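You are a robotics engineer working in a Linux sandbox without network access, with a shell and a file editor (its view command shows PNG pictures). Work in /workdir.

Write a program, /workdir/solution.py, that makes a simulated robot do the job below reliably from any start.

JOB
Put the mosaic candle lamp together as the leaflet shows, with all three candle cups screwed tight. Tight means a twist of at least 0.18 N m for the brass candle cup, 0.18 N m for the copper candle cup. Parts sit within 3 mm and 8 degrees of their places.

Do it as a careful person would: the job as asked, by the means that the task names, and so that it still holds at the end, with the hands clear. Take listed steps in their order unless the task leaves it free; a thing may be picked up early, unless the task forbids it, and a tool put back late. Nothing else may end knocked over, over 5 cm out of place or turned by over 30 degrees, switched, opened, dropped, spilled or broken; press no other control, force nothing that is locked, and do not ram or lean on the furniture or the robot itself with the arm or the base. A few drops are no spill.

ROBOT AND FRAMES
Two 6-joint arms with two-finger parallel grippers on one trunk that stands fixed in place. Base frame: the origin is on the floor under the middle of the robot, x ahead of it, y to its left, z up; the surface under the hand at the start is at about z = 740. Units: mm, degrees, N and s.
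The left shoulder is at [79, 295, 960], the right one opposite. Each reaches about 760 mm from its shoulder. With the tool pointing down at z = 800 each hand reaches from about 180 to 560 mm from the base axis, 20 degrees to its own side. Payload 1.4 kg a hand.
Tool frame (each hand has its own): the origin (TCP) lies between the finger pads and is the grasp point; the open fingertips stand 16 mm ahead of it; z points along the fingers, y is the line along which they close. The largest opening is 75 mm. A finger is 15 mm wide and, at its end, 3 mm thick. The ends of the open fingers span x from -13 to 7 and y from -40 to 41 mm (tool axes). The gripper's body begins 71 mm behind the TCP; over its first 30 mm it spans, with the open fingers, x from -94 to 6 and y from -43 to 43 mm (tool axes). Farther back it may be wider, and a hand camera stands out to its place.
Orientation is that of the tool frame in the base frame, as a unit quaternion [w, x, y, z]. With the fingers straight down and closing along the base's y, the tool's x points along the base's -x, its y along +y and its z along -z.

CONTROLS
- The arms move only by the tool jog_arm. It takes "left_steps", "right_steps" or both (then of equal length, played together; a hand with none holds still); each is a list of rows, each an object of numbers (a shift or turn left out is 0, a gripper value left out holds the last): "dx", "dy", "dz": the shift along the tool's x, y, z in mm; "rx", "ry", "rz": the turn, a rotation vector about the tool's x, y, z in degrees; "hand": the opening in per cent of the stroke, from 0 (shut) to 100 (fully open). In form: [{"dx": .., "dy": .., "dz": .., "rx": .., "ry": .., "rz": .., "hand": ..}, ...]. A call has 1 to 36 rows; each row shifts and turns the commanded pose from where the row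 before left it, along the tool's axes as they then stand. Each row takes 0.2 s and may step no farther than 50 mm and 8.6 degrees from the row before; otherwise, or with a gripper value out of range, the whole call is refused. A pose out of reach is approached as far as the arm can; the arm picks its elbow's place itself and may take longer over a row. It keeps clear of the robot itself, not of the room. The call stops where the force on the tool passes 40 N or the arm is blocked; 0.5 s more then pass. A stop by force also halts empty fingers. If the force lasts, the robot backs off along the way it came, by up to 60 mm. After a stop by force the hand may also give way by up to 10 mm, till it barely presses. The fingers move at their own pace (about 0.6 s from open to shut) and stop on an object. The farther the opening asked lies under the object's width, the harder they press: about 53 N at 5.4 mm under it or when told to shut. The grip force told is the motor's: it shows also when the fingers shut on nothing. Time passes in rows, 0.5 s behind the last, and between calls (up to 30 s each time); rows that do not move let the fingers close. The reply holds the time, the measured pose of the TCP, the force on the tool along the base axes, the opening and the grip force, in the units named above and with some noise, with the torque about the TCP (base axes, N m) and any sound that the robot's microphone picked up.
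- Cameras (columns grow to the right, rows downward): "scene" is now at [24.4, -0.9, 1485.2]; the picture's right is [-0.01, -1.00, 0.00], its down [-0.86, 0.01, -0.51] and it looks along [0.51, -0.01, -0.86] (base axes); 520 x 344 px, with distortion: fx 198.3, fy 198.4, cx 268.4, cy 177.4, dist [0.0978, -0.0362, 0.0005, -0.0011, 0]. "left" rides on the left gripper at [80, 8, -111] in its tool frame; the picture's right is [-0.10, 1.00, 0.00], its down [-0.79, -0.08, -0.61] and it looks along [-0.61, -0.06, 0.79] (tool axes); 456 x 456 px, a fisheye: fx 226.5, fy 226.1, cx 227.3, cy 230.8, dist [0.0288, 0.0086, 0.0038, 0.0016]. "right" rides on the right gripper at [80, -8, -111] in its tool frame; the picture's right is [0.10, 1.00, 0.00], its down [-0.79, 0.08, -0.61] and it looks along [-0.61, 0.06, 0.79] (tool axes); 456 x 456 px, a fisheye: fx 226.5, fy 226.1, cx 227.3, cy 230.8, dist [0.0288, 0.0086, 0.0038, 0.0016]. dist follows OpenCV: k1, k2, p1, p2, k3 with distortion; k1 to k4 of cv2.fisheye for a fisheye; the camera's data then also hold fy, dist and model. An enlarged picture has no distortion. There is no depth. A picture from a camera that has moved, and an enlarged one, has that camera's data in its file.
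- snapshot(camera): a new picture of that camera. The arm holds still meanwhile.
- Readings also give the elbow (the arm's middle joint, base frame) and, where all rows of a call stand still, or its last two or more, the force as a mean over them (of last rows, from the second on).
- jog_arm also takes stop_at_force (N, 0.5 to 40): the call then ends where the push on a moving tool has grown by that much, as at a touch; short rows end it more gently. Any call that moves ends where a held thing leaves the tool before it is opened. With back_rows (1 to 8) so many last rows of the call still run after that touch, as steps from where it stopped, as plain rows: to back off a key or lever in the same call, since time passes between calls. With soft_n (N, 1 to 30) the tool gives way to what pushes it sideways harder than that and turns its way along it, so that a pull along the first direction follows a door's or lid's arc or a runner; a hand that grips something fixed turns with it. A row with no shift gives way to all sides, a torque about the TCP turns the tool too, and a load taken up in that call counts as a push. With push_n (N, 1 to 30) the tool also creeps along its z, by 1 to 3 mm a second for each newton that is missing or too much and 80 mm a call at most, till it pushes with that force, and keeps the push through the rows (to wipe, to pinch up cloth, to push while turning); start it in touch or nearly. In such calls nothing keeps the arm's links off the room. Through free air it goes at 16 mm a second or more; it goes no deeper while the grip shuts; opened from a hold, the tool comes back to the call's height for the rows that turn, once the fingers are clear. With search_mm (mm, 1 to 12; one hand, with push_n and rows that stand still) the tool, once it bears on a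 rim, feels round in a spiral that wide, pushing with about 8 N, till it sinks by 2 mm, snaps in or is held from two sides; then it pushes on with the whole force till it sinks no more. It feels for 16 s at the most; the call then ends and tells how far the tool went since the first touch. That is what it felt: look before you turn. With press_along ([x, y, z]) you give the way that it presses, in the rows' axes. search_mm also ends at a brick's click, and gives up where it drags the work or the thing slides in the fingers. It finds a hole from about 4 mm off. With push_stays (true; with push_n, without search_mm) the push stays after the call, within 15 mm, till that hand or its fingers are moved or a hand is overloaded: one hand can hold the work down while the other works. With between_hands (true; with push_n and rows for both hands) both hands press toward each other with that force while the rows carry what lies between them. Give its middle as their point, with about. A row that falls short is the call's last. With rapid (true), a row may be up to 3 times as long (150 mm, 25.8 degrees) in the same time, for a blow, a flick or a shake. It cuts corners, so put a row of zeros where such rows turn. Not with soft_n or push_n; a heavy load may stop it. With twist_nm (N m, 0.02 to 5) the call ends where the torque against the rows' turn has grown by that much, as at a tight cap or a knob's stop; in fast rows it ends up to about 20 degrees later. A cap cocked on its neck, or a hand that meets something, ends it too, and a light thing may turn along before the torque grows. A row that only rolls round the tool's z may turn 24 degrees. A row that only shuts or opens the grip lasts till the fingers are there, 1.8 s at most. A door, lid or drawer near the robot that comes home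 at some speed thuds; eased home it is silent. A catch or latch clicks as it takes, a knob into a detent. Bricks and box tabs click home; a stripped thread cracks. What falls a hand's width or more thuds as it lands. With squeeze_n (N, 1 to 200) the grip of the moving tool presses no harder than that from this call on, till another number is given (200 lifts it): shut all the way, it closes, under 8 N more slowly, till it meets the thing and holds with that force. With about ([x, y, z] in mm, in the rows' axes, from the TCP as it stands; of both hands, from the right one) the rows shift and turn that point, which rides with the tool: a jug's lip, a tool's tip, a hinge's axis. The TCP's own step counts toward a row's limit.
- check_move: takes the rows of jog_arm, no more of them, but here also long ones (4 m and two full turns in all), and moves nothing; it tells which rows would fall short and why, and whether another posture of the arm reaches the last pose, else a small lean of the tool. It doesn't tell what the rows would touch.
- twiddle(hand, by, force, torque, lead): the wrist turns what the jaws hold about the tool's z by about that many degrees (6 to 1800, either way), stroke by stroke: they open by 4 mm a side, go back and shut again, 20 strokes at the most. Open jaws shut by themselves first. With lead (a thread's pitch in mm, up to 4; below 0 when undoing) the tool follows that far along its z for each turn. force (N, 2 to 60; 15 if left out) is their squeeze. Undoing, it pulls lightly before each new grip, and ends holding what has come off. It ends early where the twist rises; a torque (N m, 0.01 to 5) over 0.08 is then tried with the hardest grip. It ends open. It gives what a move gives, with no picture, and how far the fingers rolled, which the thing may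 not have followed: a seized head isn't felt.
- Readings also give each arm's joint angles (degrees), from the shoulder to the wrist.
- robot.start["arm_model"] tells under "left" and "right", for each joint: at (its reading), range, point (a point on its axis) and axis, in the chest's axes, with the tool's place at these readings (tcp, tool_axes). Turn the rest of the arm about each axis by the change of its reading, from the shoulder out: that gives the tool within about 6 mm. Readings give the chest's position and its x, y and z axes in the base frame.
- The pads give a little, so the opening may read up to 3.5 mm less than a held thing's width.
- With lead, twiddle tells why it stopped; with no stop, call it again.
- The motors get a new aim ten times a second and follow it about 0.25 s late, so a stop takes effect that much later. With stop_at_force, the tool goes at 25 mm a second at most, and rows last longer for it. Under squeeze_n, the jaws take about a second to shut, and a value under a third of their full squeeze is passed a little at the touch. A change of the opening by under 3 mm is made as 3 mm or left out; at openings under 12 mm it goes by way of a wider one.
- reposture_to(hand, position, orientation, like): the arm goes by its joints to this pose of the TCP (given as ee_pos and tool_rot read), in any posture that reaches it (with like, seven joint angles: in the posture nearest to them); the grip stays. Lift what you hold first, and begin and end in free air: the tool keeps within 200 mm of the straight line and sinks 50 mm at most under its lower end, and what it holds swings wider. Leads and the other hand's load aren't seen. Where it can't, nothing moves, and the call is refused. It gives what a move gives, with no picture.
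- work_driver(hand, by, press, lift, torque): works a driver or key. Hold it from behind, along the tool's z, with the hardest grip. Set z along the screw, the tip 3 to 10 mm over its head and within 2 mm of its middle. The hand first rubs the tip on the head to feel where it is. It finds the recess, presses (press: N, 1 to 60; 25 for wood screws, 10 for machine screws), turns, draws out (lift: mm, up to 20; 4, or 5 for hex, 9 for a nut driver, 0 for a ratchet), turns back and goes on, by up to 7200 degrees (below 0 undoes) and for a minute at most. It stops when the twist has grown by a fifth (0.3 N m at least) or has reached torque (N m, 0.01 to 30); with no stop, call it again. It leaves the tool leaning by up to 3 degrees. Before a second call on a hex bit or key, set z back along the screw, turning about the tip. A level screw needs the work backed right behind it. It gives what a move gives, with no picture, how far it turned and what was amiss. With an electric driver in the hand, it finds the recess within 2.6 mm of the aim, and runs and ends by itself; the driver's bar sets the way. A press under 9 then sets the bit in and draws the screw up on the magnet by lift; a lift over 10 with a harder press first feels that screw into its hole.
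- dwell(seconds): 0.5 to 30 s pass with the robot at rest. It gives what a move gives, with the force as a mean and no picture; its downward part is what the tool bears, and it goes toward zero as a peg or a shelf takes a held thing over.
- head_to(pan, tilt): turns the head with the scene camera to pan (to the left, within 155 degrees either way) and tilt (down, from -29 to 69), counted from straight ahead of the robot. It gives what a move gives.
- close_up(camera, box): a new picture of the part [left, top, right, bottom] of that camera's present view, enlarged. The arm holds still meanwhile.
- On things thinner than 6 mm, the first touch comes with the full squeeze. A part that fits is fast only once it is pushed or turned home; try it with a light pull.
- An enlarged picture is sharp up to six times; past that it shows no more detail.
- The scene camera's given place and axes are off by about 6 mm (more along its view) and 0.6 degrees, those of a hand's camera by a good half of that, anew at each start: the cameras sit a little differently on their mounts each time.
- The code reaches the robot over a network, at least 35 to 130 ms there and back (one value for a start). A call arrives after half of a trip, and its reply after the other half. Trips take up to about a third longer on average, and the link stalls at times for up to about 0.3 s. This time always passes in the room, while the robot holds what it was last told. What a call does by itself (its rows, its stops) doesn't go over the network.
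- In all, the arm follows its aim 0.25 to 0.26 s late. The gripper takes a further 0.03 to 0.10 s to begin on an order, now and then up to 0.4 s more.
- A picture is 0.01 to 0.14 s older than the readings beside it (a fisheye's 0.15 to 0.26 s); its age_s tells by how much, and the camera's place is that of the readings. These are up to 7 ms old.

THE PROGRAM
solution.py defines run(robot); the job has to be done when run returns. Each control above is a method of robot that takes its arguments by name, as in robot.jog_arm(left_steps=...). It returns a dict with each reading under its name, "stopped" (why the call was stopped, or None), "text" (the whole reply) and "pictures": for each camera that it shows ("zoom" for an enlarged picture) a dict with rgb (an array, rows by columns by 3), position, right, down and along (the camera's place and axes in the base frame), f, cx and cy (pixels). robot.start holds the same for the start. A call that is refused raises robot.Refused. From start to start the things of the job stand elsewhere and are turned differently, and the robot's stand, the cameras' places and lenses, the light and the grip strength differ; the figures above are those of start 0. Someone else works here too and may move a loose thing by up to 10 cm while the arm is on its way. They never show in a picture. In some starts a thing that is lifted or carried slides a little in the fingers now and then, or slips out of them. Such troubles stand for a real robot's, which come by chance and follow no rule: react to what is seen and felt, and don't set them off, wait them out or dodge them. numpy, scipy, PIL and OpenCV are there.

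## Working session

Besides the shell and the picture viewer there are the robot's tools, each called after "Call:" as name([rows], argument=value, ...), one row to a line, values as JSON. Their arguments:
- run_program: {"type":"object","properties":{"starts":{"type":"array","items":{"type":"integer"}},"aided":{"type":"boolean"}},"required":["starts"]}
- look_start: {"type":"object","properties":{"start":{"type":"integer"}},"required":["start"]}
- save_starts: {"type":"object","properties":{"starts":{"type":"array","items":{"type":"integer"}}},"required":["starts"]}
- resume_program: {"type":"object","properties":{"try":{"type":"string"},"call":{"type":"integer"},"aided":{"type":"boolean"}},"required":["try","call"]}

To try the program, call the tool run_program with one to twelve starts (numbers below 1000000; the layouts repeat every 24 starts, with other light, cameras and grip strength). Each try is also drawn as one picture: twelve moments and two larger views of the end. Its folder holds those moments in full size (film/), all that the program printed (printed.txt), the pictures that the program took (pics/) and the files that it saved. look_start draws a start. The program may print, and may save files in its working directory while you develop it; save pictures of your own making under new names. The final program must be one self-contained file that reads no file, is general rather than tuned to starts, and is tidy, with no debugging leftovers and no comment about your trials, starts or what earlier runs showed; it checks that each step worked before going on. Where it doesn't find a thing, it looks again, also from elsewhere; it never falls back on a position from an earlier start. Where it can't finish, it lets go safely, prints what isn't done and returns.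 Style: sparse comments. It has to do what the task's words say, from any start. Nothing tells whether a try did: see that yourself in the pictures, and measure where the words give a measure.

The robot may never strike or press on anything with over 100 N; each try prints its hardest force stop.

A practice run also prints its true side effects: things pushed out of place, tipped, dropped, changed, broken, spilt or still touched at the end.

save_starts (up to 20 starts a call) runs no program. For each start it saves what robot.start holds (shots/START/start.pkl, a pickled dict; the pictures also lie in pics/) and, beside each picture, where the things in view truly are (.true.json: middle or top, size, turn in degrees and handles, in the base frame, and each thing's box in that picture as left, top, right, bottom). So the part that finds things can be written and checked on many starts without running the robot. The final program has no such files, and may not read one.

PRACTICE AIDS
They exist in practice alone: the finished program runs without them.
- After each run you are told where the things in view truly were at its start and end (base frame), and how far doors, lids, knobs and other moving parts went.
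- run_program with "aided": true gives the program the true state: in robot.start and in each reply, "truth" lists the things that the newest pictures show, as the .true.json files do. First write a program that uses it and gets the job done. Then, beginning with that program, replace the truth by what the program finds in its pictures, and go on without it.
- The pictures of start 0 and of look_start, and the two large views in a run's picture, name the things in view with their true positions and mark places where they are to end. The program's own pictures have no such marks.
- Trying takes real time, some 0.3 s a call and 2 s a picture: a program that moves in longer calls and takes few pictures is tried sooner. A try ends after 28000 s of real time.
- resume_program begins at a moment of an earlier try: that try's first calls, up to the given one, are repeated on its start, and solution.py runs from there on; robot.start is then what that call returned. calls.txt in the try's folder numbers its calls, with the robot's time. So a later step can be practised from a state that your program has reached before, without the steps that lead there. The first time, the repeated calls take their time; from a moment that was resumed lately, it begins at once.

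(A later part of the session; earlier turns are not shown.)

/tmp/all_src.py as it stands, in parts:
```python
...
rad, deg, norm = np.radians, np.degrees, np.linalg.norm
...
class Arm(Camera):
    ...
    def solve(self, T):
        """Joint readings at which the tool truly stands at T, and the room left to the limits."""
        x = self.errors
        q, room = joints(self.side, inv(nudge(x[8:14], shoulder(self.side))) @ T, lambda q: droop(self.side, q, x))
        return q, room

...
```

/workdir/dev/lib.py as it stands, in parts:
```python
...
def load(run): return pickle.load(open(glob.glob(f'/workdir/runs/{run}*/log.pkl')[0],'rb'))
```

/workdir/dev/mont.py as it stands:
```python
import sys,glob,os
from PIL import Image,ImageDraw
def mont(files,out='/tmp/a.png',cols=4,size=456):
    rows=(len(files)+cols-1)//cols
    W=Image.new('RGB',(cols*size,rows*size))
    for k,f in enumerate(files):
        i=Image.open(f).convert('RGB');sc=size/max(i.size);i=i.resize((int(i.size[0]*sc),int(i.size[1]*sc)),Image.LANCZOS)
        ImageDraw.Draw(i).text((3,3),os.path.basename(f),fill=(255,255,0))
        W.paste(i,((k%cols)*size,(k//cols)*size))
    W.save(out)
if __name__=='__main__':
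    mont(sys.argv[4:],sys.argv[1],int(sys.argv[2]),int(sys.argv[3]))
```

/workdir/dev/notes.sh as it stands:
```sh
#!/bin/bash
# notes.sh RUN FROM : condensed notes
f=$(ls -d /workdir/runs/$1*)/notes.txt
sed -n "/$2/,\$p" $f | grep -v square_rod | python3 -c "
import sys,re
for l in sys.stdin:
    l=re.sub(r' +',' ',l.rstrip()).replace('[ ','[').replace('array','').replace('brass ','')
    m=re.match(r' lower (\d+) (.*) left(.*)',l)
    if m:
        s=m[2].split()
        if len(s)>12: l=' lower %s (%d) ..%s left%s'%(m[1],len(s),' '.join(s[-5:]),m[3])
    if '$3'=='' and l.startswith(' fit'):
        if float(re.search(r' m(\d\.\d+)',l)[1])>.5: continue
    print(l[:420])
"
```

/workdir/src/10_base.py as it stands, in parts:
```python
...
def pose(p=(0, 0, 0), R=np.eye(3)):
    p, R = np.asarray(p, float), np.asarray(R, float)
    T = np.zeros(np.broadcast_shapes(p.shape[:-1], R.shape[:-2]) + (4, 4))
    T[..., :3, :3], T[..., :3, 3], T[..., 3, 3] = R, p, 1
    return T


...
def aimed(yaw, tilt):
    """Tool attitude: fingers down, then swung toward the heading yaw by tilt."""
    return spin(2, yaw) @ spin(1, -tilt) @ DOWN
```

Call:
resume_program(try="023_start3", call=609, aided=true)

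```text
start 3: the program ran to its end; ended at 1950 s after 746 calls; force stops 0; side effects: none; picture: runs/026_start3/film.png
truly, at the start (base frame, mm): lamp foot middle [365.0, 64.0, 826.0], turned -66.0 degrees; brass bell middle [394.0, -120.0, 753.0], turned 3.0 degrees; painted ball middle [577.0, 135.0, 762.0], turned -16.0 degrees; arm bar middle [420.0, 420.0, 752.0], turned 169.0 degrees; brass column middle [503.0, -72.0, 762.0], turned -124.0 degrees; drip pan middle [550.0, 303.0, 746.0], turned -149.0 degrees; short candle middle [649.0, -326.0, 761.0], turned -90.0 degrees; blue mosaic shade middle [686.0, -25.0, 780.0], turned 2.0 degrees; drip pan middle [447.0, 292.0, 746.0], turned 169.0 degrees; short candle middle [445.0, -370.0, 761.0], turned -3.0 degrees; blue mosaic shade middle [511.0, -233.0, 780.0], turned -2.0 degrees; drip pan middle [643.0, 308.0, 746.0], turned 176.0 degrees; short candle middle [495.0, 27.0, 761.0], turned -115.0 degrees; red mosaic shade middle [273.0, -326.0, 780.0], turned -57.0 degrees; brass candle cup middle [634.0, 45.0, 754.0], turned 88.0 degrees; brass candle cup middle [474.0, -143.0, 754.0], turned -166.0 degrees
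truly, at the end (base frame, mm): lamp foot middle [287.0, 5.0, 826.0], turned -96.0 degrees; brass bell middle [287.0, 5.0, 785.0], turned 17.0 degrees; painted ball middle [287.0, 4.0, 820.0], turned -50.0 degrees; arm bar middle [287.0, 5.0, 854.0], turned 78.0 degrees; brass column middle [287.0, 5.0, 876.0], turned -66.0 degrees; drip pan middle [287.0, 5.0, 905.0], turned 150.0 degrees; short candle middle [287.0, 5.0, 940.0], turned -35.0 degrees; blue mosaic shade middle [306.0, 97.0, 898.0], turned 80.0 degrees; drip pan middle [267.0, -88.0, 860.0], turned 99.0 degrees; short candle middle [267.0, -88.0, 895.0], turned 95.0 degrees; blue mosaic shade middle [268.0, -87.0, 898.0], turned 37.0 degrees; drip pan middle [306.0, 98.0, 860.0], turned 4.0 degrees; short candle middle [307.0, 98.0, 895.0], turned -166.0 degrees; red mosaic shade middle [288.0, 6.0, 943.0], turned -83.0 degrees; brass candle cup middle [306.0, 98.0, 875.0], turned 78.0 degrees; brass candle cup middle [268.0, -88.0, 875.0], turned -124.0 degrees
```

```bash
cd /workdir; dev/notes.sh 026 lower | sed "s/\[('bell.*('column[^)]*)/../" | cut -c1-260
```

```text
 lower 609 left -1.8 miss [-1.25 0.79 -1.85 0.24 0.32 -0.03] F [0.1, 2.6, 6.0]
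 fit 0610_5_<genexpr> cup m0.26 n 150 s4 [-1.51 -0.68 -2.25 1.01 -2.04 0.06]
 inspect 610 cup (([0.7, -0.4, 1.9]), 0.9)
 inspect 614 cup (([-0.1, 0.5, 3.3]), 0.2)
 inspect 617 cup (([-0.2, 0.4, 3.6]), 0.1)
 stroke 228.0 Mz 0.08 [-0.8 -0.2 -3. ] gap 26.7 15.1
 fit 0625_22_<genexpr> cup m0.33 n 231 s4 [-1.69 -2.4 -2.75 -2.43 1.84 -0.04]
 fit 0625_23_<genexpr> cup m0.31 n 242 s4 [-1.02 -0.85 -1.47 -0.32 0.87 -0.01]
 inspect 625 cup (([-0.2, 0.4, 2.6]), 0.4)
 stroke 228.0 Mz 0.05 [-1.1 0.7 -0.8] gap 26.1 13.3
 fit 0632_29_<genexpr> cup m0.28 n 242 s4 [-0.81 -1.52 -1.18 -0.47 0.24 -0.01]
 inspect 632 cup (([-0.2, 0.2, 2. ]), 0.5)
 stroke 228.0 Mz 0.02 [-0.5 -0.4 -0.5] gap 26.7 16.3
 fit 0638_35_<genexpr> cup m0.28 n 243 s4 [-1.01 -1.55 -1.6 -0.75 0.88 -0.01]
 inspect 638 cup (([0. , 0.2, 1.1]), 0.2)
 stroke 228.0 Mz 0.02 [-1. -0.1 -0.6] gap 26.1 13.5
 fit 0644_41_<genexpr> cup m0.26 n 243 s4 [-1. -1.45 -2.62 -0.51 1.51 -0.03]
 inspect 644 cup (([-0.2, -0.1, 0.5]), 0.3)
 tighten (False, 18) [0.03, -0.01, 0.05, 0.05] [-0.9 2.4 0.9]
 stroke 210.0 Mz 0.1 [-1.6 -2.3 -0.6] gap 27.1 11.2
 fit 0654_47_<genexpr> cup m0.28 n 239 s4 [-0.98 -2.22 -1.93 -0.65 1.73 -0.01]
 inspect 654 cup (([-0.3, -0.4, 0.2]), 0.2)
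 tighten (True, 23) [0.01, 0.01, 0.21, 0.3, 0.41] [-0.8 3.3 0.1]
 fit 0665_53_<genexpr> cup m0.33 n 252 s4 [0.13 -2.36 -3.06 -2.57 -0.7 0.01]
 inspect 665 cup (([-0.5, -0.4, 0.4]), 0.2)
 LAMP [287.0, 5.0, 826.0] -96.0 0 [('bell', -1.0, 0.0, 45.0, 0), ('ball', 0.0, -1.0, 80.0, 0), ('bar', 0.0, 0.0, 114.0, 0), ('pan', 0.0, -1.0, 165.0, 0), ('pan', -19.0, -93.0, 121.0, 0), ('pan', 18.0, 93.0, 120.0, 0), ('cup', 18.0, 93.0, 135.0, 0)]
TIME 937.8
CHECKPOINT 08 call 667
TAKE 667 cup [476. -142. 753.] right 16/22 > 90/22 [380. -197. 753.] w 27 cost 28
 fit 0670_55_facing_right cup m0.43 n 287 s8 [0.27 -1.78 0.65 -0.07 0.25 -2.02]
 lower 679 4.0/3.9 4.0/5.4 left -1.2 miss [-0.56 -0.29 -1.2 -0.22 0.12 -0.29] F [-2.1, -0.5, 0.1]
 took gap 26.4 truth (([-1.9, -1.2, 0.6]), -137.0, 88)
 seat True gap 26.4 mid [5.87 -1.08 4.68] lean 87.7
 seat True gap 26.4 mid [7.01 -0.62 4.3 ] lean 88.5
 seat True gap 26.4 mid [6.91 -0.82 4.18] lean 88.1
 lower 698 3.0/4.4 3.0/2.2 3.0/2.3 3.0/3.3 3.0/2.6 3.0/0.6 3.0/0.7 -4.4/-0.9 left 4.6 miss [-0.06 0.83 4.59 0.72 0.12 -0.41] F [-0.3, 0.1, 9.2]
 set cup truth (([0. , -0. , 0.4]), -14.0, 85)
TAKE 701 cup [383. -180. 754.] left -91/48 > 59/-39 [400. -100. 740.] w 27 cost 20
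 fit 0704_64_facing_right cup m0.27 n 206 s8 [1.26 1.62 -0.31 -0.11 -0. 1.7 ]
 lower 714 4.0/4.1 4.0/3.2 2.0/0.9 left -0.1 miss [1.59 -0.64 -0.1 -0.16 -0.23 -0.11] F [-1.0, 0.5, 0.9]
 took gap 26.1 truth (([1.5, -0.5, -0.6]), -13.0, 85)
 seat True gap 26.1 mid [-3.85 1.39 11.32] lean 85.7
 seat True gap 26.1 mid [-4.06 -0.81 11.61] lean 0.3
 seat True gap 26.1 mid [-3.87 -0.64 11.42] lean 0.5
 lower 736 3.0/2.5 3.0/0.8 3.0/2.8 3.0/3.9 3.0/2.7 3.0/0.8 3.0/0.4 -4.5/-0.7 left 7.0 miss [0.53 -0.59 6.98 -0.26 -0.06 -0.21] F [0.1, -0.3, 1.1]
 set cup truth (([-0.8, 0.5, 0. ]), 83.0, 0)
TAKE 739 cup [402. -100. 757.] right 129/0 > -59/0 [272. -90. 858.] w 28 cost 12
 lower 750 4.0/4.3 4.0/3.6 left 0.4 miss [0.18 0.51 0.44 -0.05 0.09 0.21] F [-0.9, -0.6, 1.1]
 took gap 25.7 truth (([0.3, 0.1, 0. ]), 83.0, 0)
 seat True gap 25.7 mid [-0.4 0.13 10.28] lean 0.5
 seat True gap 25.7 mid [-1.86 0.36 10.77] lean 0.1
 seat True gap 25.7 mid [-2.03 0.33 10.5 ] lean 0.5
 lower 774 (14) ..2.0/2.7 2.0/1.7 2.0/0.8 2.0/0.4 2.0/1.5 left -0.3 miss [-0.68 -0.74 -0.34 -0.09 -0.04 0.08] F [0.8, -4.1, 10.7]
 fit 0775_84_<genexpr> cup m0.22 n 147 s4 [0.2 1.44 -2.06 -2.68 -0.81 -0.02]
 inspect 775 cup (([0.4, 0.4, 3.5]), 1.1)
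 inspect 779 cup (([-0. , 0.3, 3.9]), 0.2)
 LAMP [287.0, 5.0, 826.0] -96.0 0 .., ('pan', 0.0, 0.0, 165.0, 0), ('pan', -17.0, -93.0, 120.0, 0), ('pan', 16.0, 93.0, 120.0, 0), ('cup', 17.0, 93.0, 135.0, 0), ('cup', -17.0, -94.0, 138.0, 0)]
TIME 1103.3
CHECKPOINT 08s call 779
 fit 0782_96_<genexpr> cup m0.39 n 256 s4 [3.9 -1.9 -6.17 -1.31 -3.59 0.01]
 inspect 782 cup (([-0.6, -0.9, 4. ]), 0.2)
 stroke 232.0 Mz 0.05 [-1.8 1. -2.5] gap 26.7 12.3
 fit 0790_102_<genexpr> cup m0.40 n 251 s4 [2.54 -0.07 -0.33 0.94 -1.21 0.01]
 inspect 790 cup (([0.1, -1. , 2.8]), 0.1)
 stroke 232.0 Mz 0.05 [-0.7 -0.1 -1.6] gap 26.1 14.7
 fit 0797_107_<genexpr> cup m0.37 n 237 s4 [2.77 -0.61 -2.79 -0.34 -0.49 0.02]
 fit 0797_108_<genexpr> cup m0.34 n 254 s4 [2.59 -0.14 -1.34 0.41 -1.86 0. ]
 inspect 797 cup (([0.1, -0.9, 2.1]), 0.2)
 stroke 232.0 Mz 0.08 [-1.9 2.4 -1.3] gap 26.7 14.0
 fit 0803_113_<genexpr> cup m0.40 n 241 s4 [3.7 -1.1 -3.53 -1.25 -2.9 0.01]
 fit 0803_114_<genexpr> cup m0.31 n 247 s4 [1.93 -0.14 -2.25 0.57 -0.48 0.01]
 inspect 803 cup (([0.2, -0.9, 1.4]), 0.3)
 stroke 232.0 Mz 0.04 [-1.2 1.5 -1. ] gap 26.7 11.2
 fit 0809_119_<genexpr> cup m0.33 n 234 s4 [1.72 -0.46 -3.66 -0.44 -0.45 -0.02]
 fit 0809_120_<genexpr> cup m0.31 n 255 s4 [3.4 -0.36 -0.47 1.29 -1.59 0.02]
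 inspect 809 cup (([0.1, -1. , 0.8]), 0.3)
 stroke 232.0 Mz 0.08 [0.1 4.4 -1.8] gap 26.1 7.5
 fit 0816_125_<genexpr> cup m0.39 n 240 s4 [1.17 -0.7 -3.89 -0.79 0.48 -0.01]
 fit 0816_126_<genexpr> cup m0.33 n 254 s4 [2.33 -0.9 -2.77 -0.96 -0.95 0.04]
 inspect 816 cup (([-0.2, -0.8, 0.2]), 0.2)
 tighten (True, 33) [-0.01, 0.04, 0.31, 0.32, 0.23, 0.25, 0.41] [0.1 -2.6 0.8]
 fit 0828_131_<genexpr> cup m0.35 n 237 s4 [1.67 -0.06 -3.76 0.9 -0.23 0.01]
 fit 0828_132_<genexpr> cup m0.32 n 254 s4 [2.75 -0.97 -2.04 -0.81 -0.98 0.01]
 inspect 828 cup (([0.1, -1. , 0.3]), 0.4)
 LAMP [287.0, 5.0, 826.0] -96.0 0 .., ('pan', 0.0, 0.0, 165.0, 0), ('pan', -19.0, -93.0, 120.0, 0), ('pan', 18.0, 93.0, 120.0, 0), ('cup', 19.0, 93.0, 135.0, 0), ('cup', -19.0, -94.0, 135.0, 0)]
TIME 1222.0
CHECKPOINT 09 call 830
TAKE 830 copper cup [376. -427. 753.] right -58/18 > 20/18 [396. -174. 753.] w 27 cost 30
 fit 0832_134_facing_right copper cup m0.46 n 244 s8 [-1.27 -0.45 -0.93 0.15 0.09 -1.28]
 lower 841 4.0/3.9 3.7/4.2 left -0.5 miss [-1.2 0.08 -0.52 -0.03 0.21 -0.11] F [-1.8, 0.0, 0.9]
 took gap 26.4 truth (([-108. , 338.7, 121.6]), -124.0, 0)
 seat True gap 26.4 mid [-3.74 0.2 8.8 ] lean 88.3
 seat True gap 26.4 mid [-3.28 -0.86 8.22] lean 87.6
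 seat True gap 26.4 mid [-3.38 -0.81 8.02] lean 88.3
 lower 860 3.0/2.6 3.0/2.9 3.0/3.0 3.0/2.7 3.0/3.2 3.0/0.9 3.0/0.8 -3.7/-0.5 left 4.7 miss [0.48 -0.23 4.67 -0.2 0.27 0.01] F [-2.6, -0.9, 11.5]
 set copper cup truth (([-112. , 86.7, 121.4]), -124.0, 0)
TAKE 863 copper cup [380. -176. 754.] right 20/44 > -130/-43 [360. -400. 740.] w 27 cost 22
 fit 0865_143_facing_right copper cup m0.39 n 213 s8 [-1.79 0.47 0.02 -0.03 0.09 -1.08]
 lower 875 4.0/4.8 2.6/2.1 left 0.5 miss [0.6 0.91 0.47 0.22 -0.21 0.38] F [0.6, 0.6, 1.2]
 took gap 25.7 truth (([-111.7, 86.4, 121.4]), -124.0, 0)
 seat True gap 25.7 mid [-0.19 -1.13 12.8 ] lean 85.4
 seat True gap 25.7 mid [-0.77 1.12 13.09] lean 1.4
 seat True gap 25.7 mid [-0.65 1.19 12.95] lean 0.1
 lower 893 3.0/1.7 3.0/2.7 3.0/3.6 3.0/3.1 3.0/2.4 3.0/0.6 3.0/0.1 -5.2/-0.9 left 5.9 miss [0.39 0.31 5.89 0.18 -0.57 -0.03] F [0.9, -0.2, -3.0]
 set copper cup truth (([-92.3, 310.3, 118. ]), -124.0, 0)
TAKE 896 copper cup [360. -399. 757.] right 79/0 > 165/0 [286. 4. 903.] w 28 cost 14
 lower 906 4.0/4.1 3.8/3.9 left -0.1 miss [0.26 -0.65 -0.13 -0.07 0.01 -0. ] F [0.3, -0.6, 0.9]
 took gap 25.7 truth (([-92.5, 310.9, 118. ]), -124.0, 0)
 seat True gap 25.7 mid [0.08 -0.7 9.93] lean 0.5
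 seat True gap 25.7 mid [0.48 0.3 10.34] lean 0.8
 seat True gap 25.7 mid [0.72 0.29 10.44] lean 0.5
 lower 929 (13) ..2.0/0.7 2.0/3.5 2.0/0.0 2.0/0.6 -3.2/-0.7 left 2.9 miss [0.86 -0.18 2.94 -0.18 0.04 -0.07] F [-3.3, -4.1, -0.8]
 fit 0930_163_<genexpr> copper cup m0.24 n 180 s4 [1.25 1.48 -2.77 -0.34 2.53 -0.02]
 inspect 930 copper cup (([-0.1, -0.5, 4. ]), 0.3)
 fit 0934_169_<genexpr> copper cup m0.39 n 250 s4 [3.77 -0.69 -6.27 -0.23 -3.56 -0.02]
 inspect 934 copper cup (([-0.2, -0.7, 4.4]), 0.3)
 LAMP [287.0, 5.0, 826.0] -96.0 0 .., ('pan', 0.0, 0.0, 165.0, 0), ('pan', -19.0, -93.0, 120.0, 0), ('pan', 18.0, 93.0, 120.0, 0), ('cup', 19.0, 93.0, 135.0, 0), ('cup', -19.0, -94.0, 135.0, 0)]
TIME 1361.8
CHECKPOINT 09s call 934
 inspect 938 copper cup (([0.4, 0.2, 4.5]), 0.1)
 stroke 100.0 Mz 0.04 [0.3 -0.1 -1. ] gap 26.1 11.1
 fit 0946_181_<genexpr> copper cup m0.40 n 215 s4 [-0.15 4.25 -6.55 3.71 -1.53 0.02]
 inspect 946 copper cup (([0.3, 0. , 3.6]), 0.2)
 stroke 100.0 Mz 0.01 [2.2 0.2 -0.8] gap 26.4 15.4
 fit 0953_187_<genexpr> copper cup m0.34 n 217 s4 [0.31 0.64 0.01 -2.01 -2.11 -0. ]
 inspect 953 copper cup (([0.3, 0.1, 3.3]), 0.1)
 stroke 100.0 Mz 0.02 [1.6 0.3 -1.3] gap 27.1 8.2
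 fit 0959_193_<genexpr> copper cup m0.30 n 223 s4 [-0.44 2.09 0.71 0.89 -0.84 -0. ]
 inspect 959 copper cup (([0.2, 0. , 2.8]), 0.2)
 stroke 100.0 Mz 0.06 [2.4 0.5 -1.2] gap 26.4 16.1
 fit 0965_199_<genexpr> copper cup m0.32 n 220 s4 [-0.3 1.68 -0.95 1.57 -0.25 0.01]
 inspect 965 copper cup (([0.2, -0. , 2.5]), 0.2)
 stroke 100.0 Mz 0.02 [-1. -0. -2.6] gap 26.1 11.9
 fit 0972_205_<genexpr> copper cup m0.34 n 224 s4 [-0.42 1.84 -0.88 1.12 -0.08 -0. ]
 inspect 972 copper cup (([0.4, -0. , 2.3]), 0.3)
 stroke 100.0 Mz 0.02 [0.1 0.3 -1.9] gap 26.1 12.0
 fit 0978_211_<genexpr> copper cup m0.30 n 223 s4 [-0.53 1.52 0.72 -0.37 -0.1 -0. ]
 inspect 978 copper cup (([0.3, 0.1, 2. ]), 0.1)
 stroke 100.0 Mz 0.05 [0.6 0.1 -2.4] gap 26.1 12.3
 fit 0984_217_<genexpr> copper cup m0.30 n 225 s4 [-0.86 1.57 0.3 0.28 0.88 -0. ]
 inspect 984 copper cup (([0.2, 0. , 1.5]), 0.1)
 stroke 100.0 Mz 0.03 [1.4 0.4 -0.7] gap 26.7 14.3
 fit 0991_223_<genexpr> copper cup m0.33 n 222 s4 [-0.83 1.43 -0.55 0.35 0.99 0. ]
 inspect 991 copper cup (([0.2, -0.1, 1.2]), 0.3)
 stroke 100.0 Mz 0.05 [0.2 0.4 -2.6] gap 26.1 10.6
 fit 0997_229_<genexpr> copper cup m0.30 n 221 s4 [-0.33 0.75 1. -0.55 0.21 0. ]
 inspect 997 copper cup (([0.1, 0. , 0.9]), 0.1)
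 stroke 100.0 Mz 0.06 [2.1 0.3 -1. ] gap 26.4 14.9
 fit 1003_235_<genexpr> copper cup m0.32 n 221 s4 [-0.54 1.97 -0.3 1.29 -0.02 0. ]
 inspect 1003 copper cup (([0.2, -0. , 0.6]), 0.3)
 tighten (False, 18) [0.03, 0.01, 0.07, 0.04] [0.5 2.5 -2.3]
 stroke 82.0 Mz 0.07 [1.2 0. -3. ] gap 26.4 15.7
 fit 1013_240_<genexpr> copper cup m0.50 n 206 s4 [0.01 -0.35 -2.77 -4.84 -1.87 -0. ]
 fit 1013_241_<genexpr> copper cup m0.16 n 220 s4 [0.09 -0.11 2.59 1.06 -0.9 0. ]
 inspect 1013 copper cup (([0.2, 0.1, 0.3]), 0.2)
 tighten (False, 13) [0.07, 0.02, 0.04] [0.5 2.6 -1.8]
 stroke 87.0 Mz 0.18 [-0.2 0.1 -2.6] gap 26.1 12.7
 fit 1022_247_<genexpr> copper cup m0.28 n 216 s4 [-0.17 0.37 0.08 -1.44 -0.43 0. ]
 inspect 1022 copper cup (([0.4, 0.3, 0.3]), 0.3)
 tighten (True, 33) [0.02, 0.07, 0.2, 0.18, 0.26, 0.31, 0.41] [-0.1 2.7 -1.9]
 fit 1034_253_<genexpr> copper cup m0.35 n 221 s4 [-0.75 1.95 -1.06 1.22 0.21 0. ]
 inspect 1034 copper cup (([0.1, 0.1, -0.1]), 0.2)
 LAMP [287.0, 5.0, 826.0] -96.0 0 .., ('pan', 0.0, 0.0, 165.0, 0), ('pan', -19.0, -93.0, 120.0, 0), ('pan', 19.0, 93.0, 120.0, 0), ('cup', 19.0, 93.0, 135.0, 0), ('cup', -19.0, -93.0, 135.0, 0)]
TIME 1545.4
CHECKPOINT 10 call 1036
TAKE 1036 white candle [497. 27. 764.] left -10/30 > -61/30 [307. 96. 874.] w 18 cost 11
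 lower 1046 4.0/3.3 4.0/3.6 left 0.5 miss [0.45 0.38 0.54 -0.08 -0.03 0.25] F [0.0, -0.4, 1.5]
 took gap 16.8 truth (([-1.5, -0.1, -3. ]), -115.0, 0)
 seat True gap 16.8 mid [7.78 -0.14 14.32] lean 1.3
 seat True gap 16.8 mid [7.88 0.95 14.53] lean 0.4
 seat True gap 16.8 mid [7.68 1.37 14.66] lean 0.5
 lower 1068 2.0/2.2 2.0/0.7 2.0/3.1 2.0/1.5 2.0/1.2 2.0/3.4 2.0/1.2 2.0/3.3 2.0/2.0 2.0/0.6 2.0/1.6 left 0.0 miss [-0.03 -0.14 0.04 -0.11 -0.17 0. ] F [-0.7, 0.3, 1.2]
 lower 1074 4.0/4.3 4.0/4.1 4.0/2.9 4.0/1.0 4.0/2.8 -3.3/-0.6 left 2.6 miss [0.47 -1.46 2.62 -0.37 -0.17 -0.1 ] F [-4.6, 5.5, 11.9]
 fit 1078_266_<genexpr> white candle m0.50 n 76 s4 [0.54 -0.06 -0.05 0.29 0.03 -0. ]
 fit 1078_267_<genexpr> white candle m0.49 n 85 s4 [0.51 0.16 -1.48 0.23 -0.06 0. ]
 inspect 1078 white candle (([0. , -0.5, 0.7]), 0.3)
 LAMP [287.0, 5.0, 826.0] -96.0 0 .., ('pan', 0.0, 0.0, 165.0, 0), ('pan', -20.0, -93.0, 120.0, 0), ('pan', 19.0, 93.0, 120.0, 0), ('candle', 20.0, 93.0, 155.0, 0), ('cup', 19.0, 93.0, 135.0, 0), ('cup', -19.0, -93.0, 135.0, 0)]
TIME 1591.7
CHECKPOINT 11 call 1078
TAKE 1078 white candle [446. -372. 764.] right -59/15 > 38/15 [268. -90. 874.] w 18 cost 10
 lower 1089 4.0/3.3 4.0/4.9 2.0/2.3 left -1.0 miss [-0.36 -0.41 -1. 0.04 0.22 -0.07] F [-2.7, 0.9, 0.6]
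 took gap 17.2 truth (([-0.3, 2.6, -3. ]), -3.0, 0)
 seat True gap 17.2 mid [3.75 0.28 15.55] lean 0.4
 seat True gap 17.2 mid [5.05 -0.68 14.4 ] lean 0.9
 seat True gap 17.2 mid [4.73 -0.52 14.36] lean 0.4
 lower 1111 2.0/1.7 2.0/1.8 2.0/2.2 2.0/2.2 2.0/2.2 2.0/2.7 2.0/2.7 2.0/0.6 2.0/1.4 2.0/1.9 2.0/3.3 left -1.4 miss [-0.03 0.02 -1.44 0.13 0.02 -0.3 ] F [1.8, 0.8, 0.5]
 lower 1116 4.0/3.4 4.0/3.2 4.0/3.5 4.0/0.6 -3.2/-0.4 left 5.3 miss [-0.09 -0.52 5.33 0.04 0. -0.46] F [-0.2, -1.2, 11.1]
 fit 1120_281_<genexpr> white candle m0.48 n 97 s4 [-0.53 -0.04 -0.9 -0.18 -0.04 0. ]
 inspect 1120 white candle (([0.1, 0.4, 0.8]), 0.1)
 LAMP [287.0, 5.0, 826.0] -96.0 0 .., ('pan', 0.0, 0.0, 165.0, 0), ('pan', -20.0, -93.0, 120.0, 0), ('candle', -20.0, -93.0, 155.0, 0), ('pan', 19.0, 93.0, 120.0, 0), ('candle', 20.0, 93.0, 155.0, 0), ('cup', 19.0, 93.0, 135.0, 0), ('cup', -19.0, -93.0, 135.0,
TIME 1644.2
CHECKPOINT 12 call 1120
TAKE 1120 white candle [651. -327. 764.] right 0/42 > 55/42 [288. 5. 919.] w 18 cost 12
 lower 1130 4.0/5.7 3.5/3.8 left -0.3 miss [0.1 0.13 -0.29 -0.04 0.1 -0.03] F [-3.3, 0.8, 0.4]
 took gap 17.2 truth (([-1.9, 1.1, -3. ]), -90.0, 0)
 seat True gap 17.2 mid [9.56 -0.46 13.35] lean 2.2
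 seat True gap 17.2 mid [9.99 -1.17 13.21] lean 0.6
 seat True gap 17.2 mid [9.85 -0.93 12.78] lean 0.3
 lower 1155 2.0/1.2 2.0/2.0 2.0/1.2 2.0/1.3 2.0/1.2 2.0/2.7 2.0/3.3 2.0/1.1 2.0/2.2 2.0/2.6 2.0/0.5 2.0/3.2 left -1.4 miss [-0.38 -0.34 -1.35 -0.02 -0.03 0.07] F [0.0, 0.5, 0.4]
 lower 1160 4.0/4.5 4.0/2.9 4.0/2.9 4.0/1.0 -3.3/-0.5 left 5.0 miss [-0.01 1. 4.96 0.31 -0.21 -0.15] F [-4.3, -4.7, 6.1]
 fit 1164_295_<genexpr> white candle m0.45 n 81 s4 [-0.05 -0.37 -0.85 -0. 0.04 -0. ]
 inspect 1164 white candle None
 fit 1168_301_<genexpr> white candle m0.46 n 103 s4 [-0.36 -0.12 -0.05 -0.01 -0.1 0. ]
 inspect 1168 white candle (([-0.1, 0.8, 1.3]), 0.7)
 LAMP [287.0, 5.0, 826.0] -96.0 0 .., ('pan', 0.0, 0.0, 165.0, 0), ('candle', 0.0, 0.0, 200.0, 0), ('pan', -20.0, -93.0, 120.0, 0), ('candle', -20.0, -93.0, 155.0, 0), ('pan', 19.0, 93.0, 120.0, 0), ('candle', 20.0, 93.0, 155.0, 0), ('cup', 19.0, 93.0, 135.0, 
TIME 1706.9
CHECKPOINT 13 call 1168
TAKE 1168 blue shade [687. -25. 780.] right 19/61 > 90/61 [440. 120. 740.] w 60 cost 20
 lower 1179 4.0/2.9 4.0/5.3 left -1.1 miss [-0.02 -0.38 -1.15 0.35 0.28 -0.36] F [-4.3, -1.3, 1.0]
 took gap 59.4 truth (([-2.7, -2.3, 0. ]), 2.0, 0)
 seat True gap 59.4 mid [0.55 -1.06 -1.04] lean 0.3
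 seat True gap 59.4 mid [0.5 -0.62 -2.16] lean 0.6
 seat True gap 59.4 mid [0.77 -0.72 -2.19] lean 0.4
 lower 1201 3.0/0.7 3.0/2.4 3.0/3.9 3.0/1.5 3.0/2.9 3.0/1.2 3.0/0.5 -4.1/-1.0 left 6.7 miss [1.17 2.34 6.7 0.75 -0.19 0.06] F [2.0, 0.6, 1.0]
 set blue shade truth (([1.5, -1.3, 0. ]), 72.0, 0)
TAKE 1204 blue shade [441. 123. 780.] left -49/15 > -42/15 [307. 96. 858.] w 60 cost 10
 lower 1216 4.0/5.1 2.0/1.2 2.0/1.4 left -0.6 miss [0.53 -0.25 -0.64 0.06 0.01 -0.13] F [-3.2, 0.7, 1.0]
 took gap 59.1 truth (([2.9, -0.1, 0. ]), 73.0, 0)
 seat True gap 59.1 mid [1.86 0.64 -2.26] lean 0.5
 seat True gap 59.1 mid [1.61 0.85 -2.2 ] lean 0.8
 seat True gap 59.1 mid [1.5 0.86 -2.04] lean 0.3
 lower 1240 2.0/0.4 2.0/0.7 2.0/2.2 2.0/1.8 2.0/2.9 2.0/2.5 2.0/3.0 2.0/0.6 2.0/2.6 2.0/0.9 2.0/2.0 left 0.6 miss [0.06 0.07 0.64 0.02 0.1 0.04] F [-0.2, 0.0, 0.2]
 lower 1252 9.0/10.1 9.0/7.7 9.0/9.6 7.1/6.8 5.4/4.7 4.2/4.1 4.0/4.7 4.0/5.3 4.0/3.4 4.0/1.9 4.0/1.1 -4.0/-0.5 left 4.7 miss [0.14 0.19 4.67 -0.08 -0.1 0.16] F [-2.4, 2.3, 6.2]
 fit 1256_322_<genexpr> blue shade m0.28 n 290 s4 [-2.31 -1.43 -6.45 -1.3 0.26 -0.08]
 inspect 1256 blue shade (([0. , 0.5, -0.1]), 0.5)
 LAMP [287.0, 5.0, 826.0] -96.0 0 .., ('pan', 0.0, 0.0, 165.0, 0), ('candle', 0.0, 0.0, 200.0, 0), ('shade', 19.0, 92.0, 158.0, 0), ('pan', -20.0, -93.0, 120.0, 0), ('candle', -20.0, -93.0, 155.0, 0), ('pan', 19.0, 93.0, 120.0, 0), ('candle', 20.0, 93.0, 155.0
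TIME 1825.4
CHECKPOINT 14 call 1256
TAKE 1256 blue shade [512. -234. 780.] right 9/15 > 48/15 [269. -89. 858.] w 60 cost 10
 lower 1267 4.0/3.9 4.0/3.7 left 0.3 miss [-1.01 0.43 0.28 -0.06 0.24 -0.02] F [-2.8, -1.2, -0.3]
 took gap 59.1 truth (([1.1, 1.1, 0. ]), -2.0, 0)
 seat True gap 59.1 mid [1.19 -0.71 -1.1 ] lean 0.5
 seat True gap 59.1 mid [1.89 -0.68 -1.64] lean 0.6
 seat True gap 59.1 mid [1.5 -0.87 -1.68] lean 0.2
 lower 1290 2.0/1.4 2.0/0.6 2.0/2.4 2.0/2.4 2.0/0.9 2.0/3.1 2.0/1.3 2.0/1.4 2.0/1.8 2.0/2.4 2.0/3.1 left -0.5 miss [-0.36 -0.19 -0.46 0.03 0.07 0.02] F [0.9, 0.8, 0.7]
 lower 1302 9.0/7.5 9.0/9.1 9.0/9.1 7.2/6.9 5.5/6.3 4.0/4.1 4.0/3.6 4.0/3.6 4.0/4.5 4.0/1.9 4.0/1.1 -4.1/-0.8 left 5.6 miss [0.71 -0.43 5.57 -0.02 -0.05 -0.15] F [-2.0, -1.6, 7.8]
 fit 1306_336_<genexpr> blue shade m0.37 n 303 s4 [-3.3 0.58 -4.96 0.97 0.95 -0.01]
 inspect 1306 blue shade (([1.1, 0.1, 0.4]), 0.3)
 LAMP [287.0, 5.0, 826.0] -96.0 0 .., ('pan', 0.0, 0.0, 165.0, 0), ('candle', 0.0, 0.0, 200.0, 0), ('shade', 19.0, 92.0, 158.0, 0), ('pan', -20.0, -93.0, 120.0, 0), ('candle', -20.0, -93.0, 155.0, 0), ('shade', -19.0, -92.0, 158.0, 0), ('pan', 19.0, 93.0, 120.
TIME 1887.4
CHECKPOINT 15 call 1306
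TAKE 1306 red shade [272. -327. 780.] right 69/30 > 45/30 [288. 4. 903.] w 60 cost 10
 lower 1316 4.0/4.3 3.0/2.8 left 0.2 miss [0.14 -0.09 0.16 0.08 -0.08 0.15] F [-0.2, -0.3, 1.3]
 took gap 59.4 truth (([0.6, 2. , 0. ]), -57.0, 0)
 seat True gap 59.4 mid [1.93 -0.41 -2.05] lean 0.2
 seat True gap 59.4 mid [1.29 -0.95 -1.16] lean 0.2
 seat True gap 59.4 mid [1.08 -0.81 -1.06] lean 0.2
 lower 1337 2.0/2.2 2.0/2.4 2.0/0.9 2.0/1.8 2.0/1.7 2.0/2.2 2.0/2.7 2.0/2.3 2.0/1.9 2.0/2.7 left 0.1 miss [0.76 -1.28 0.07 0.05 0.03 -0.14] F [1.2, 1.2, 0.2]
 lower 1350 (13) ..4.0/3.6 4.0/3.4 4.0/1.5 4.0/0.6 -5.3/-1.1 left 5.1 miss [0.83 0.84 5.09 0.32 -0.37 -0.02] F [-3.3, -3.9, 4.5]
 fit 1354_349_<genexpr> red shade m0.48 n 225 s4 [-1.48 -0.98 -6.43 -1.23 0.92 -0.01]
 fit 1354_350_<genexpr> red shade m0.35 n 251 s4 [0.42 0.42 -3.16 -0.34 0.38 0.01]
 inspect 1354 red shade (([0.4, 0.4, 0.2]), 0.5)
 LAMP [287.0, 5.0, 826.0] -96.0 0 .., ('pan', 0.0, 0.0, 165.0, 0), ('candle', 0.0, 0.0, 200.0, 0), ('shade', 19.0, 92.0, 158.0, 0), ('pan', -20.0, -93.0, 120.0, 0), ('candle', -20.0, -93.0, 155.0, 0), ('shade', -19.0, -92.0, 158.0, 0), ('pan', 19.0, 93.0, 120.
TIME 1944.1
CHECKPOINT 16 call 1354
DONE
 LAMP [287.0, 5.0, 826.0] -96.0 0 .., ('pan', 0.0, 0.0, 165.0, 0), ('candle', 0.0, 0.0, 200.0, 0), ('shade', 19.0, 92.0, 158.0, 0), ('pan', -20.0, -93.0, 120.0, 0), ('candle', -20.0, -93.0, 155.0, 0), ('shade', -19.0, -92.0, 158.0, 0), ('pan', 19.0, 93.0, 120.
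TIMES total 1293 cpu 80 {'close_up': (182, 135), 'jog_arm': (546, 1052), 'snapshot': (18, 16)}
```

```bash
cd /workdir; ls runs/026_start3/fits | grep -E "^(1078|1164|1168|1354)" | tr '\n' ' '; python3 dev/mont.py /tmp/a.png 3 560 runs/026_start3/fits/1078_266* runs/026_start3/fits/1164_295* runs/026_start3/fits/1168_301* runs/026_start3/fits/1354_347* runs/026_start3/film/$(ls runs/026_start3/film | tail -1) $(ls runs/026_start3/fits/104[0-4]*look* | tail -1)
```

```text
1078_263_inspect.jpg 1078_264_<genexpr>.jpg 1078_265_<genexpr>.jpg 1078_266_<genexpr>.jpg 1078_267_<genexpr>.jpg 1164_291_inspect.jpg 1164_292_<genexpr>.jpg 1164_293_<genexpr>.jpg 1164_294_<genexpr>.jpg 1164_295_<genexpr>.jpg 1168_297_inspect.jpg 1168_298_<genexpr>.jpg 1168_299_<genexpr>.jpg 1168_300_<genexpr>.jpg 1168_301_<genexpr>.jpg 1354_346_inspect.jpg 1354_347_<genexpr>.jpg 1354_348_<genexpr>.jpg 1354_349_<genexpr>.jpg 1354_350_<genexpr>.jpg 
```

View /tmp/a.png

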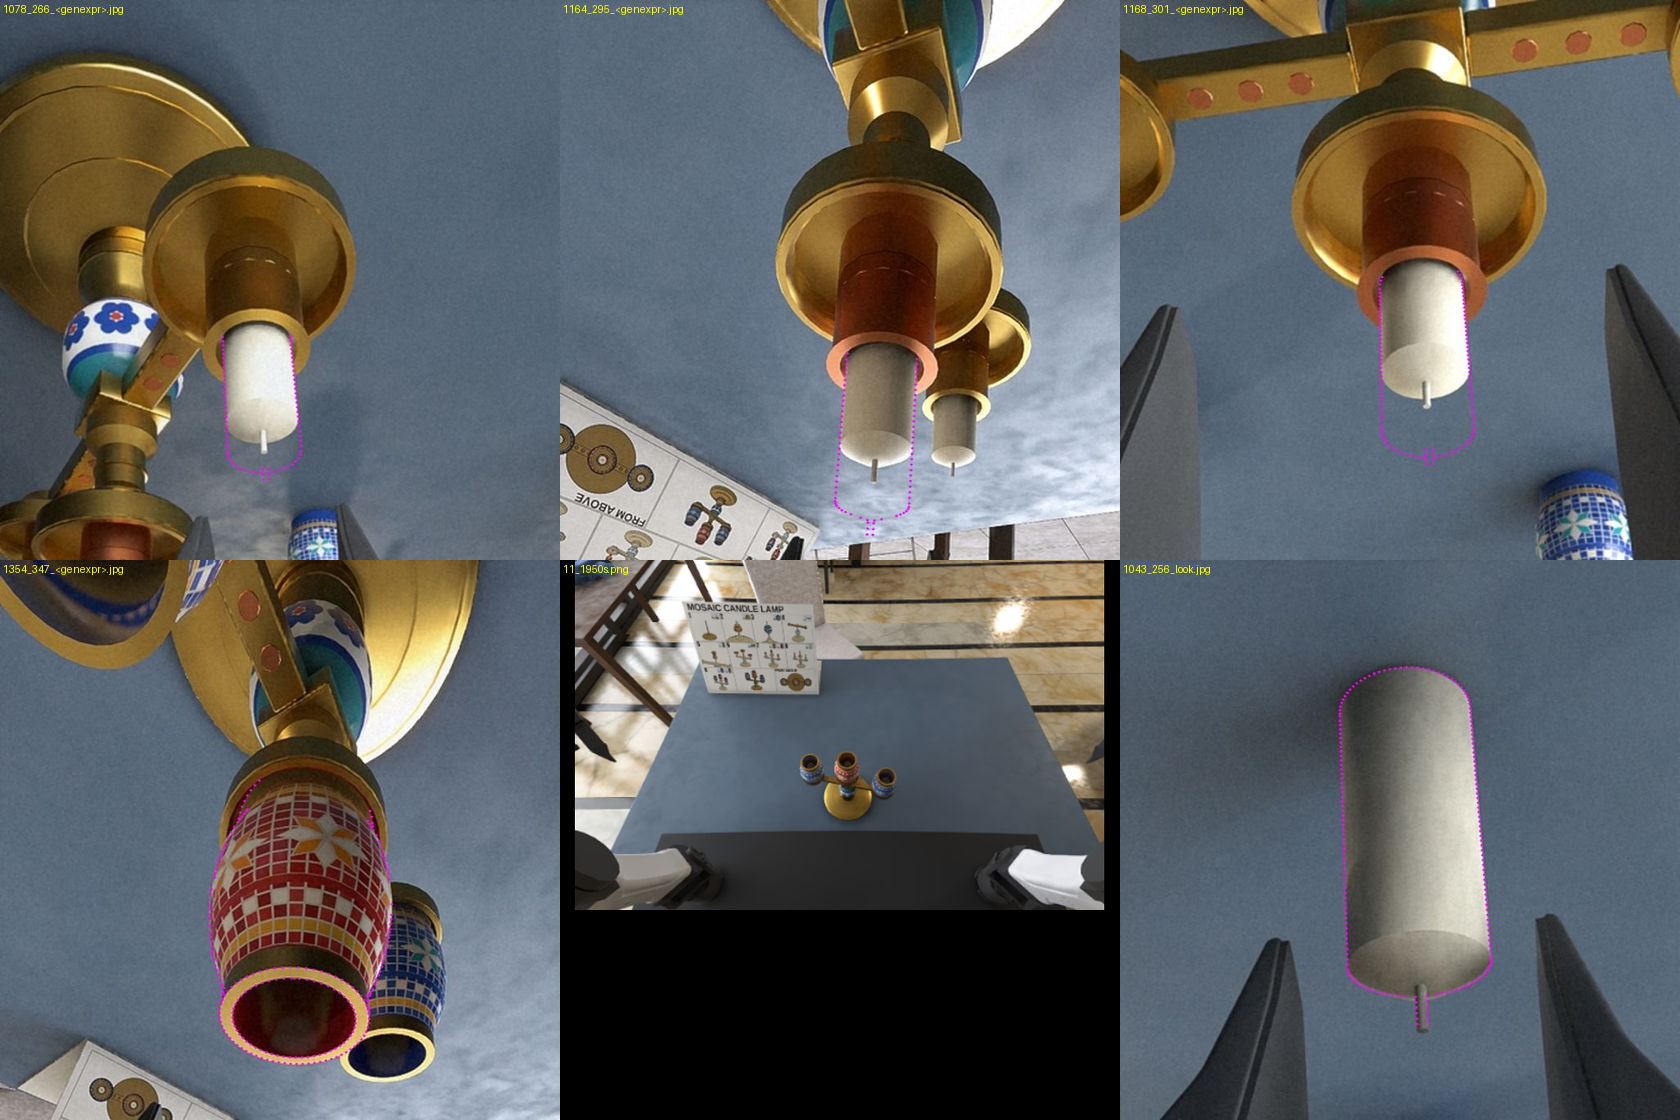

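```bash
cd /workdir; grep -E "fit (1164|1078)" runs/026_start3/notes.txt | cut -c1-90; grep -h "square" runs/0{19,20}*/notes.txt | grep -v fit | head; cat > /tmp/t.py <<'EOF'
import sys; sys.path.insert(0,'/workdir/dev')
from lib import *
import __main__
job,_=pickle.load(open('/workdir/runs/026_start3/state_09s.pkl','rb'))
yaws=np.arange(-176,177,4.)
for x,y in ((270,0),(288,0),(310,0),(330,0),(330,60),(270,60)):
    out=[]
    for arm in job.rig.arms:
        q,room=arm.solve(pose([x,y,931])@aimed(rad(yaws),0));out.append([int((room>r).sum()*4) for r in (8,5,3,1)])
    print(x,y,out)
EOF
python3 /tmp/t.py
```

```text
  fit 1078_263_inspect white candle m0.75 n 439 s7 [ 0.22 -0.37 -0.6  -0.27  0.19 -0.27]
  fit 1078_264_<genexpr> white candle m0.93 n 61 s4 [ 0.5  -0.09  0.72  0.3   0.03 -0.  ]
  fit 1078_265_<genexpr> white candle m0.93 n 61 s4 [ 0.33  0.32 -3.79 -0.04 -0.14  0.  ]
  fit 1078_266_<genexpr> white candle m0.50 n 76 s4 [ 0.54 -0.06 -0.05  0.29  0.03 -0.  ]
  fit 1078_267_<genexpr> white candle m0.49 n 85 s4 [ 0.51  0.16 -1.48  0.23 -0.06  0.  ]
  fit 1164_291_inspect white candle m0.68 n 459 s7 [-0.38  0.21  0.04 -0.13 -0.03  0.  ]
  fit 1164_292_<genexpr> white candle m0.96 n 57 s4 [ 0.14 -0.12  0.3   0.22 -0.11  0.  ]
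  fit 1164_293_<genexpr> white candle m0.97 n 58 s4 [-0.03 -0.4  -4.42  0.46 -0.27  0.  ]
  fit 1164_294_<genexpr> white candle m0.52 n 70 s4 [ 0.07 -0.2   0.04  0.02  0.01 -0.  ]
  fit 1164_295_<genexpr> white candle m0.45 n 81 s4 [-0.05 -0.37 -0.85 -0.    0.04 -0.  ]
  square 113.6496942623322 (array([-1.5,  1.8, -0.2]), -66.0, 0)
  square 177.95853453086457 (array([-0.1,  3.4, -0.2]), -92.0, 0)
  square 68.27267626230925 (array([ 0.8,  1. , -0.2]), 158.0, 0)
  square 23.82041468512653 (array([-2. ,  1.5, -0.2]), -66.0, 0)
  square -5.000479832150273 (array([-0.9,  3.8, -0.2]), -96.0, 0)
270 0 [[232, 236, 244, 244], [232, 240, 240, 248]]
288 0 [[208, 240, 240, 248], [168, 236, 244, 244]]
310 0 [[132, 236, 240, 244], [112, 188, 240, 248]]
330 0 [[88, 140, 184, 244], [68, 124, 172, 244]]
330 60 [[232, 240, 240, 248], [0, 4, 32, 60]]
270 60 [[232, 240, 244, 248], [44, 96, 132, 164]]
```

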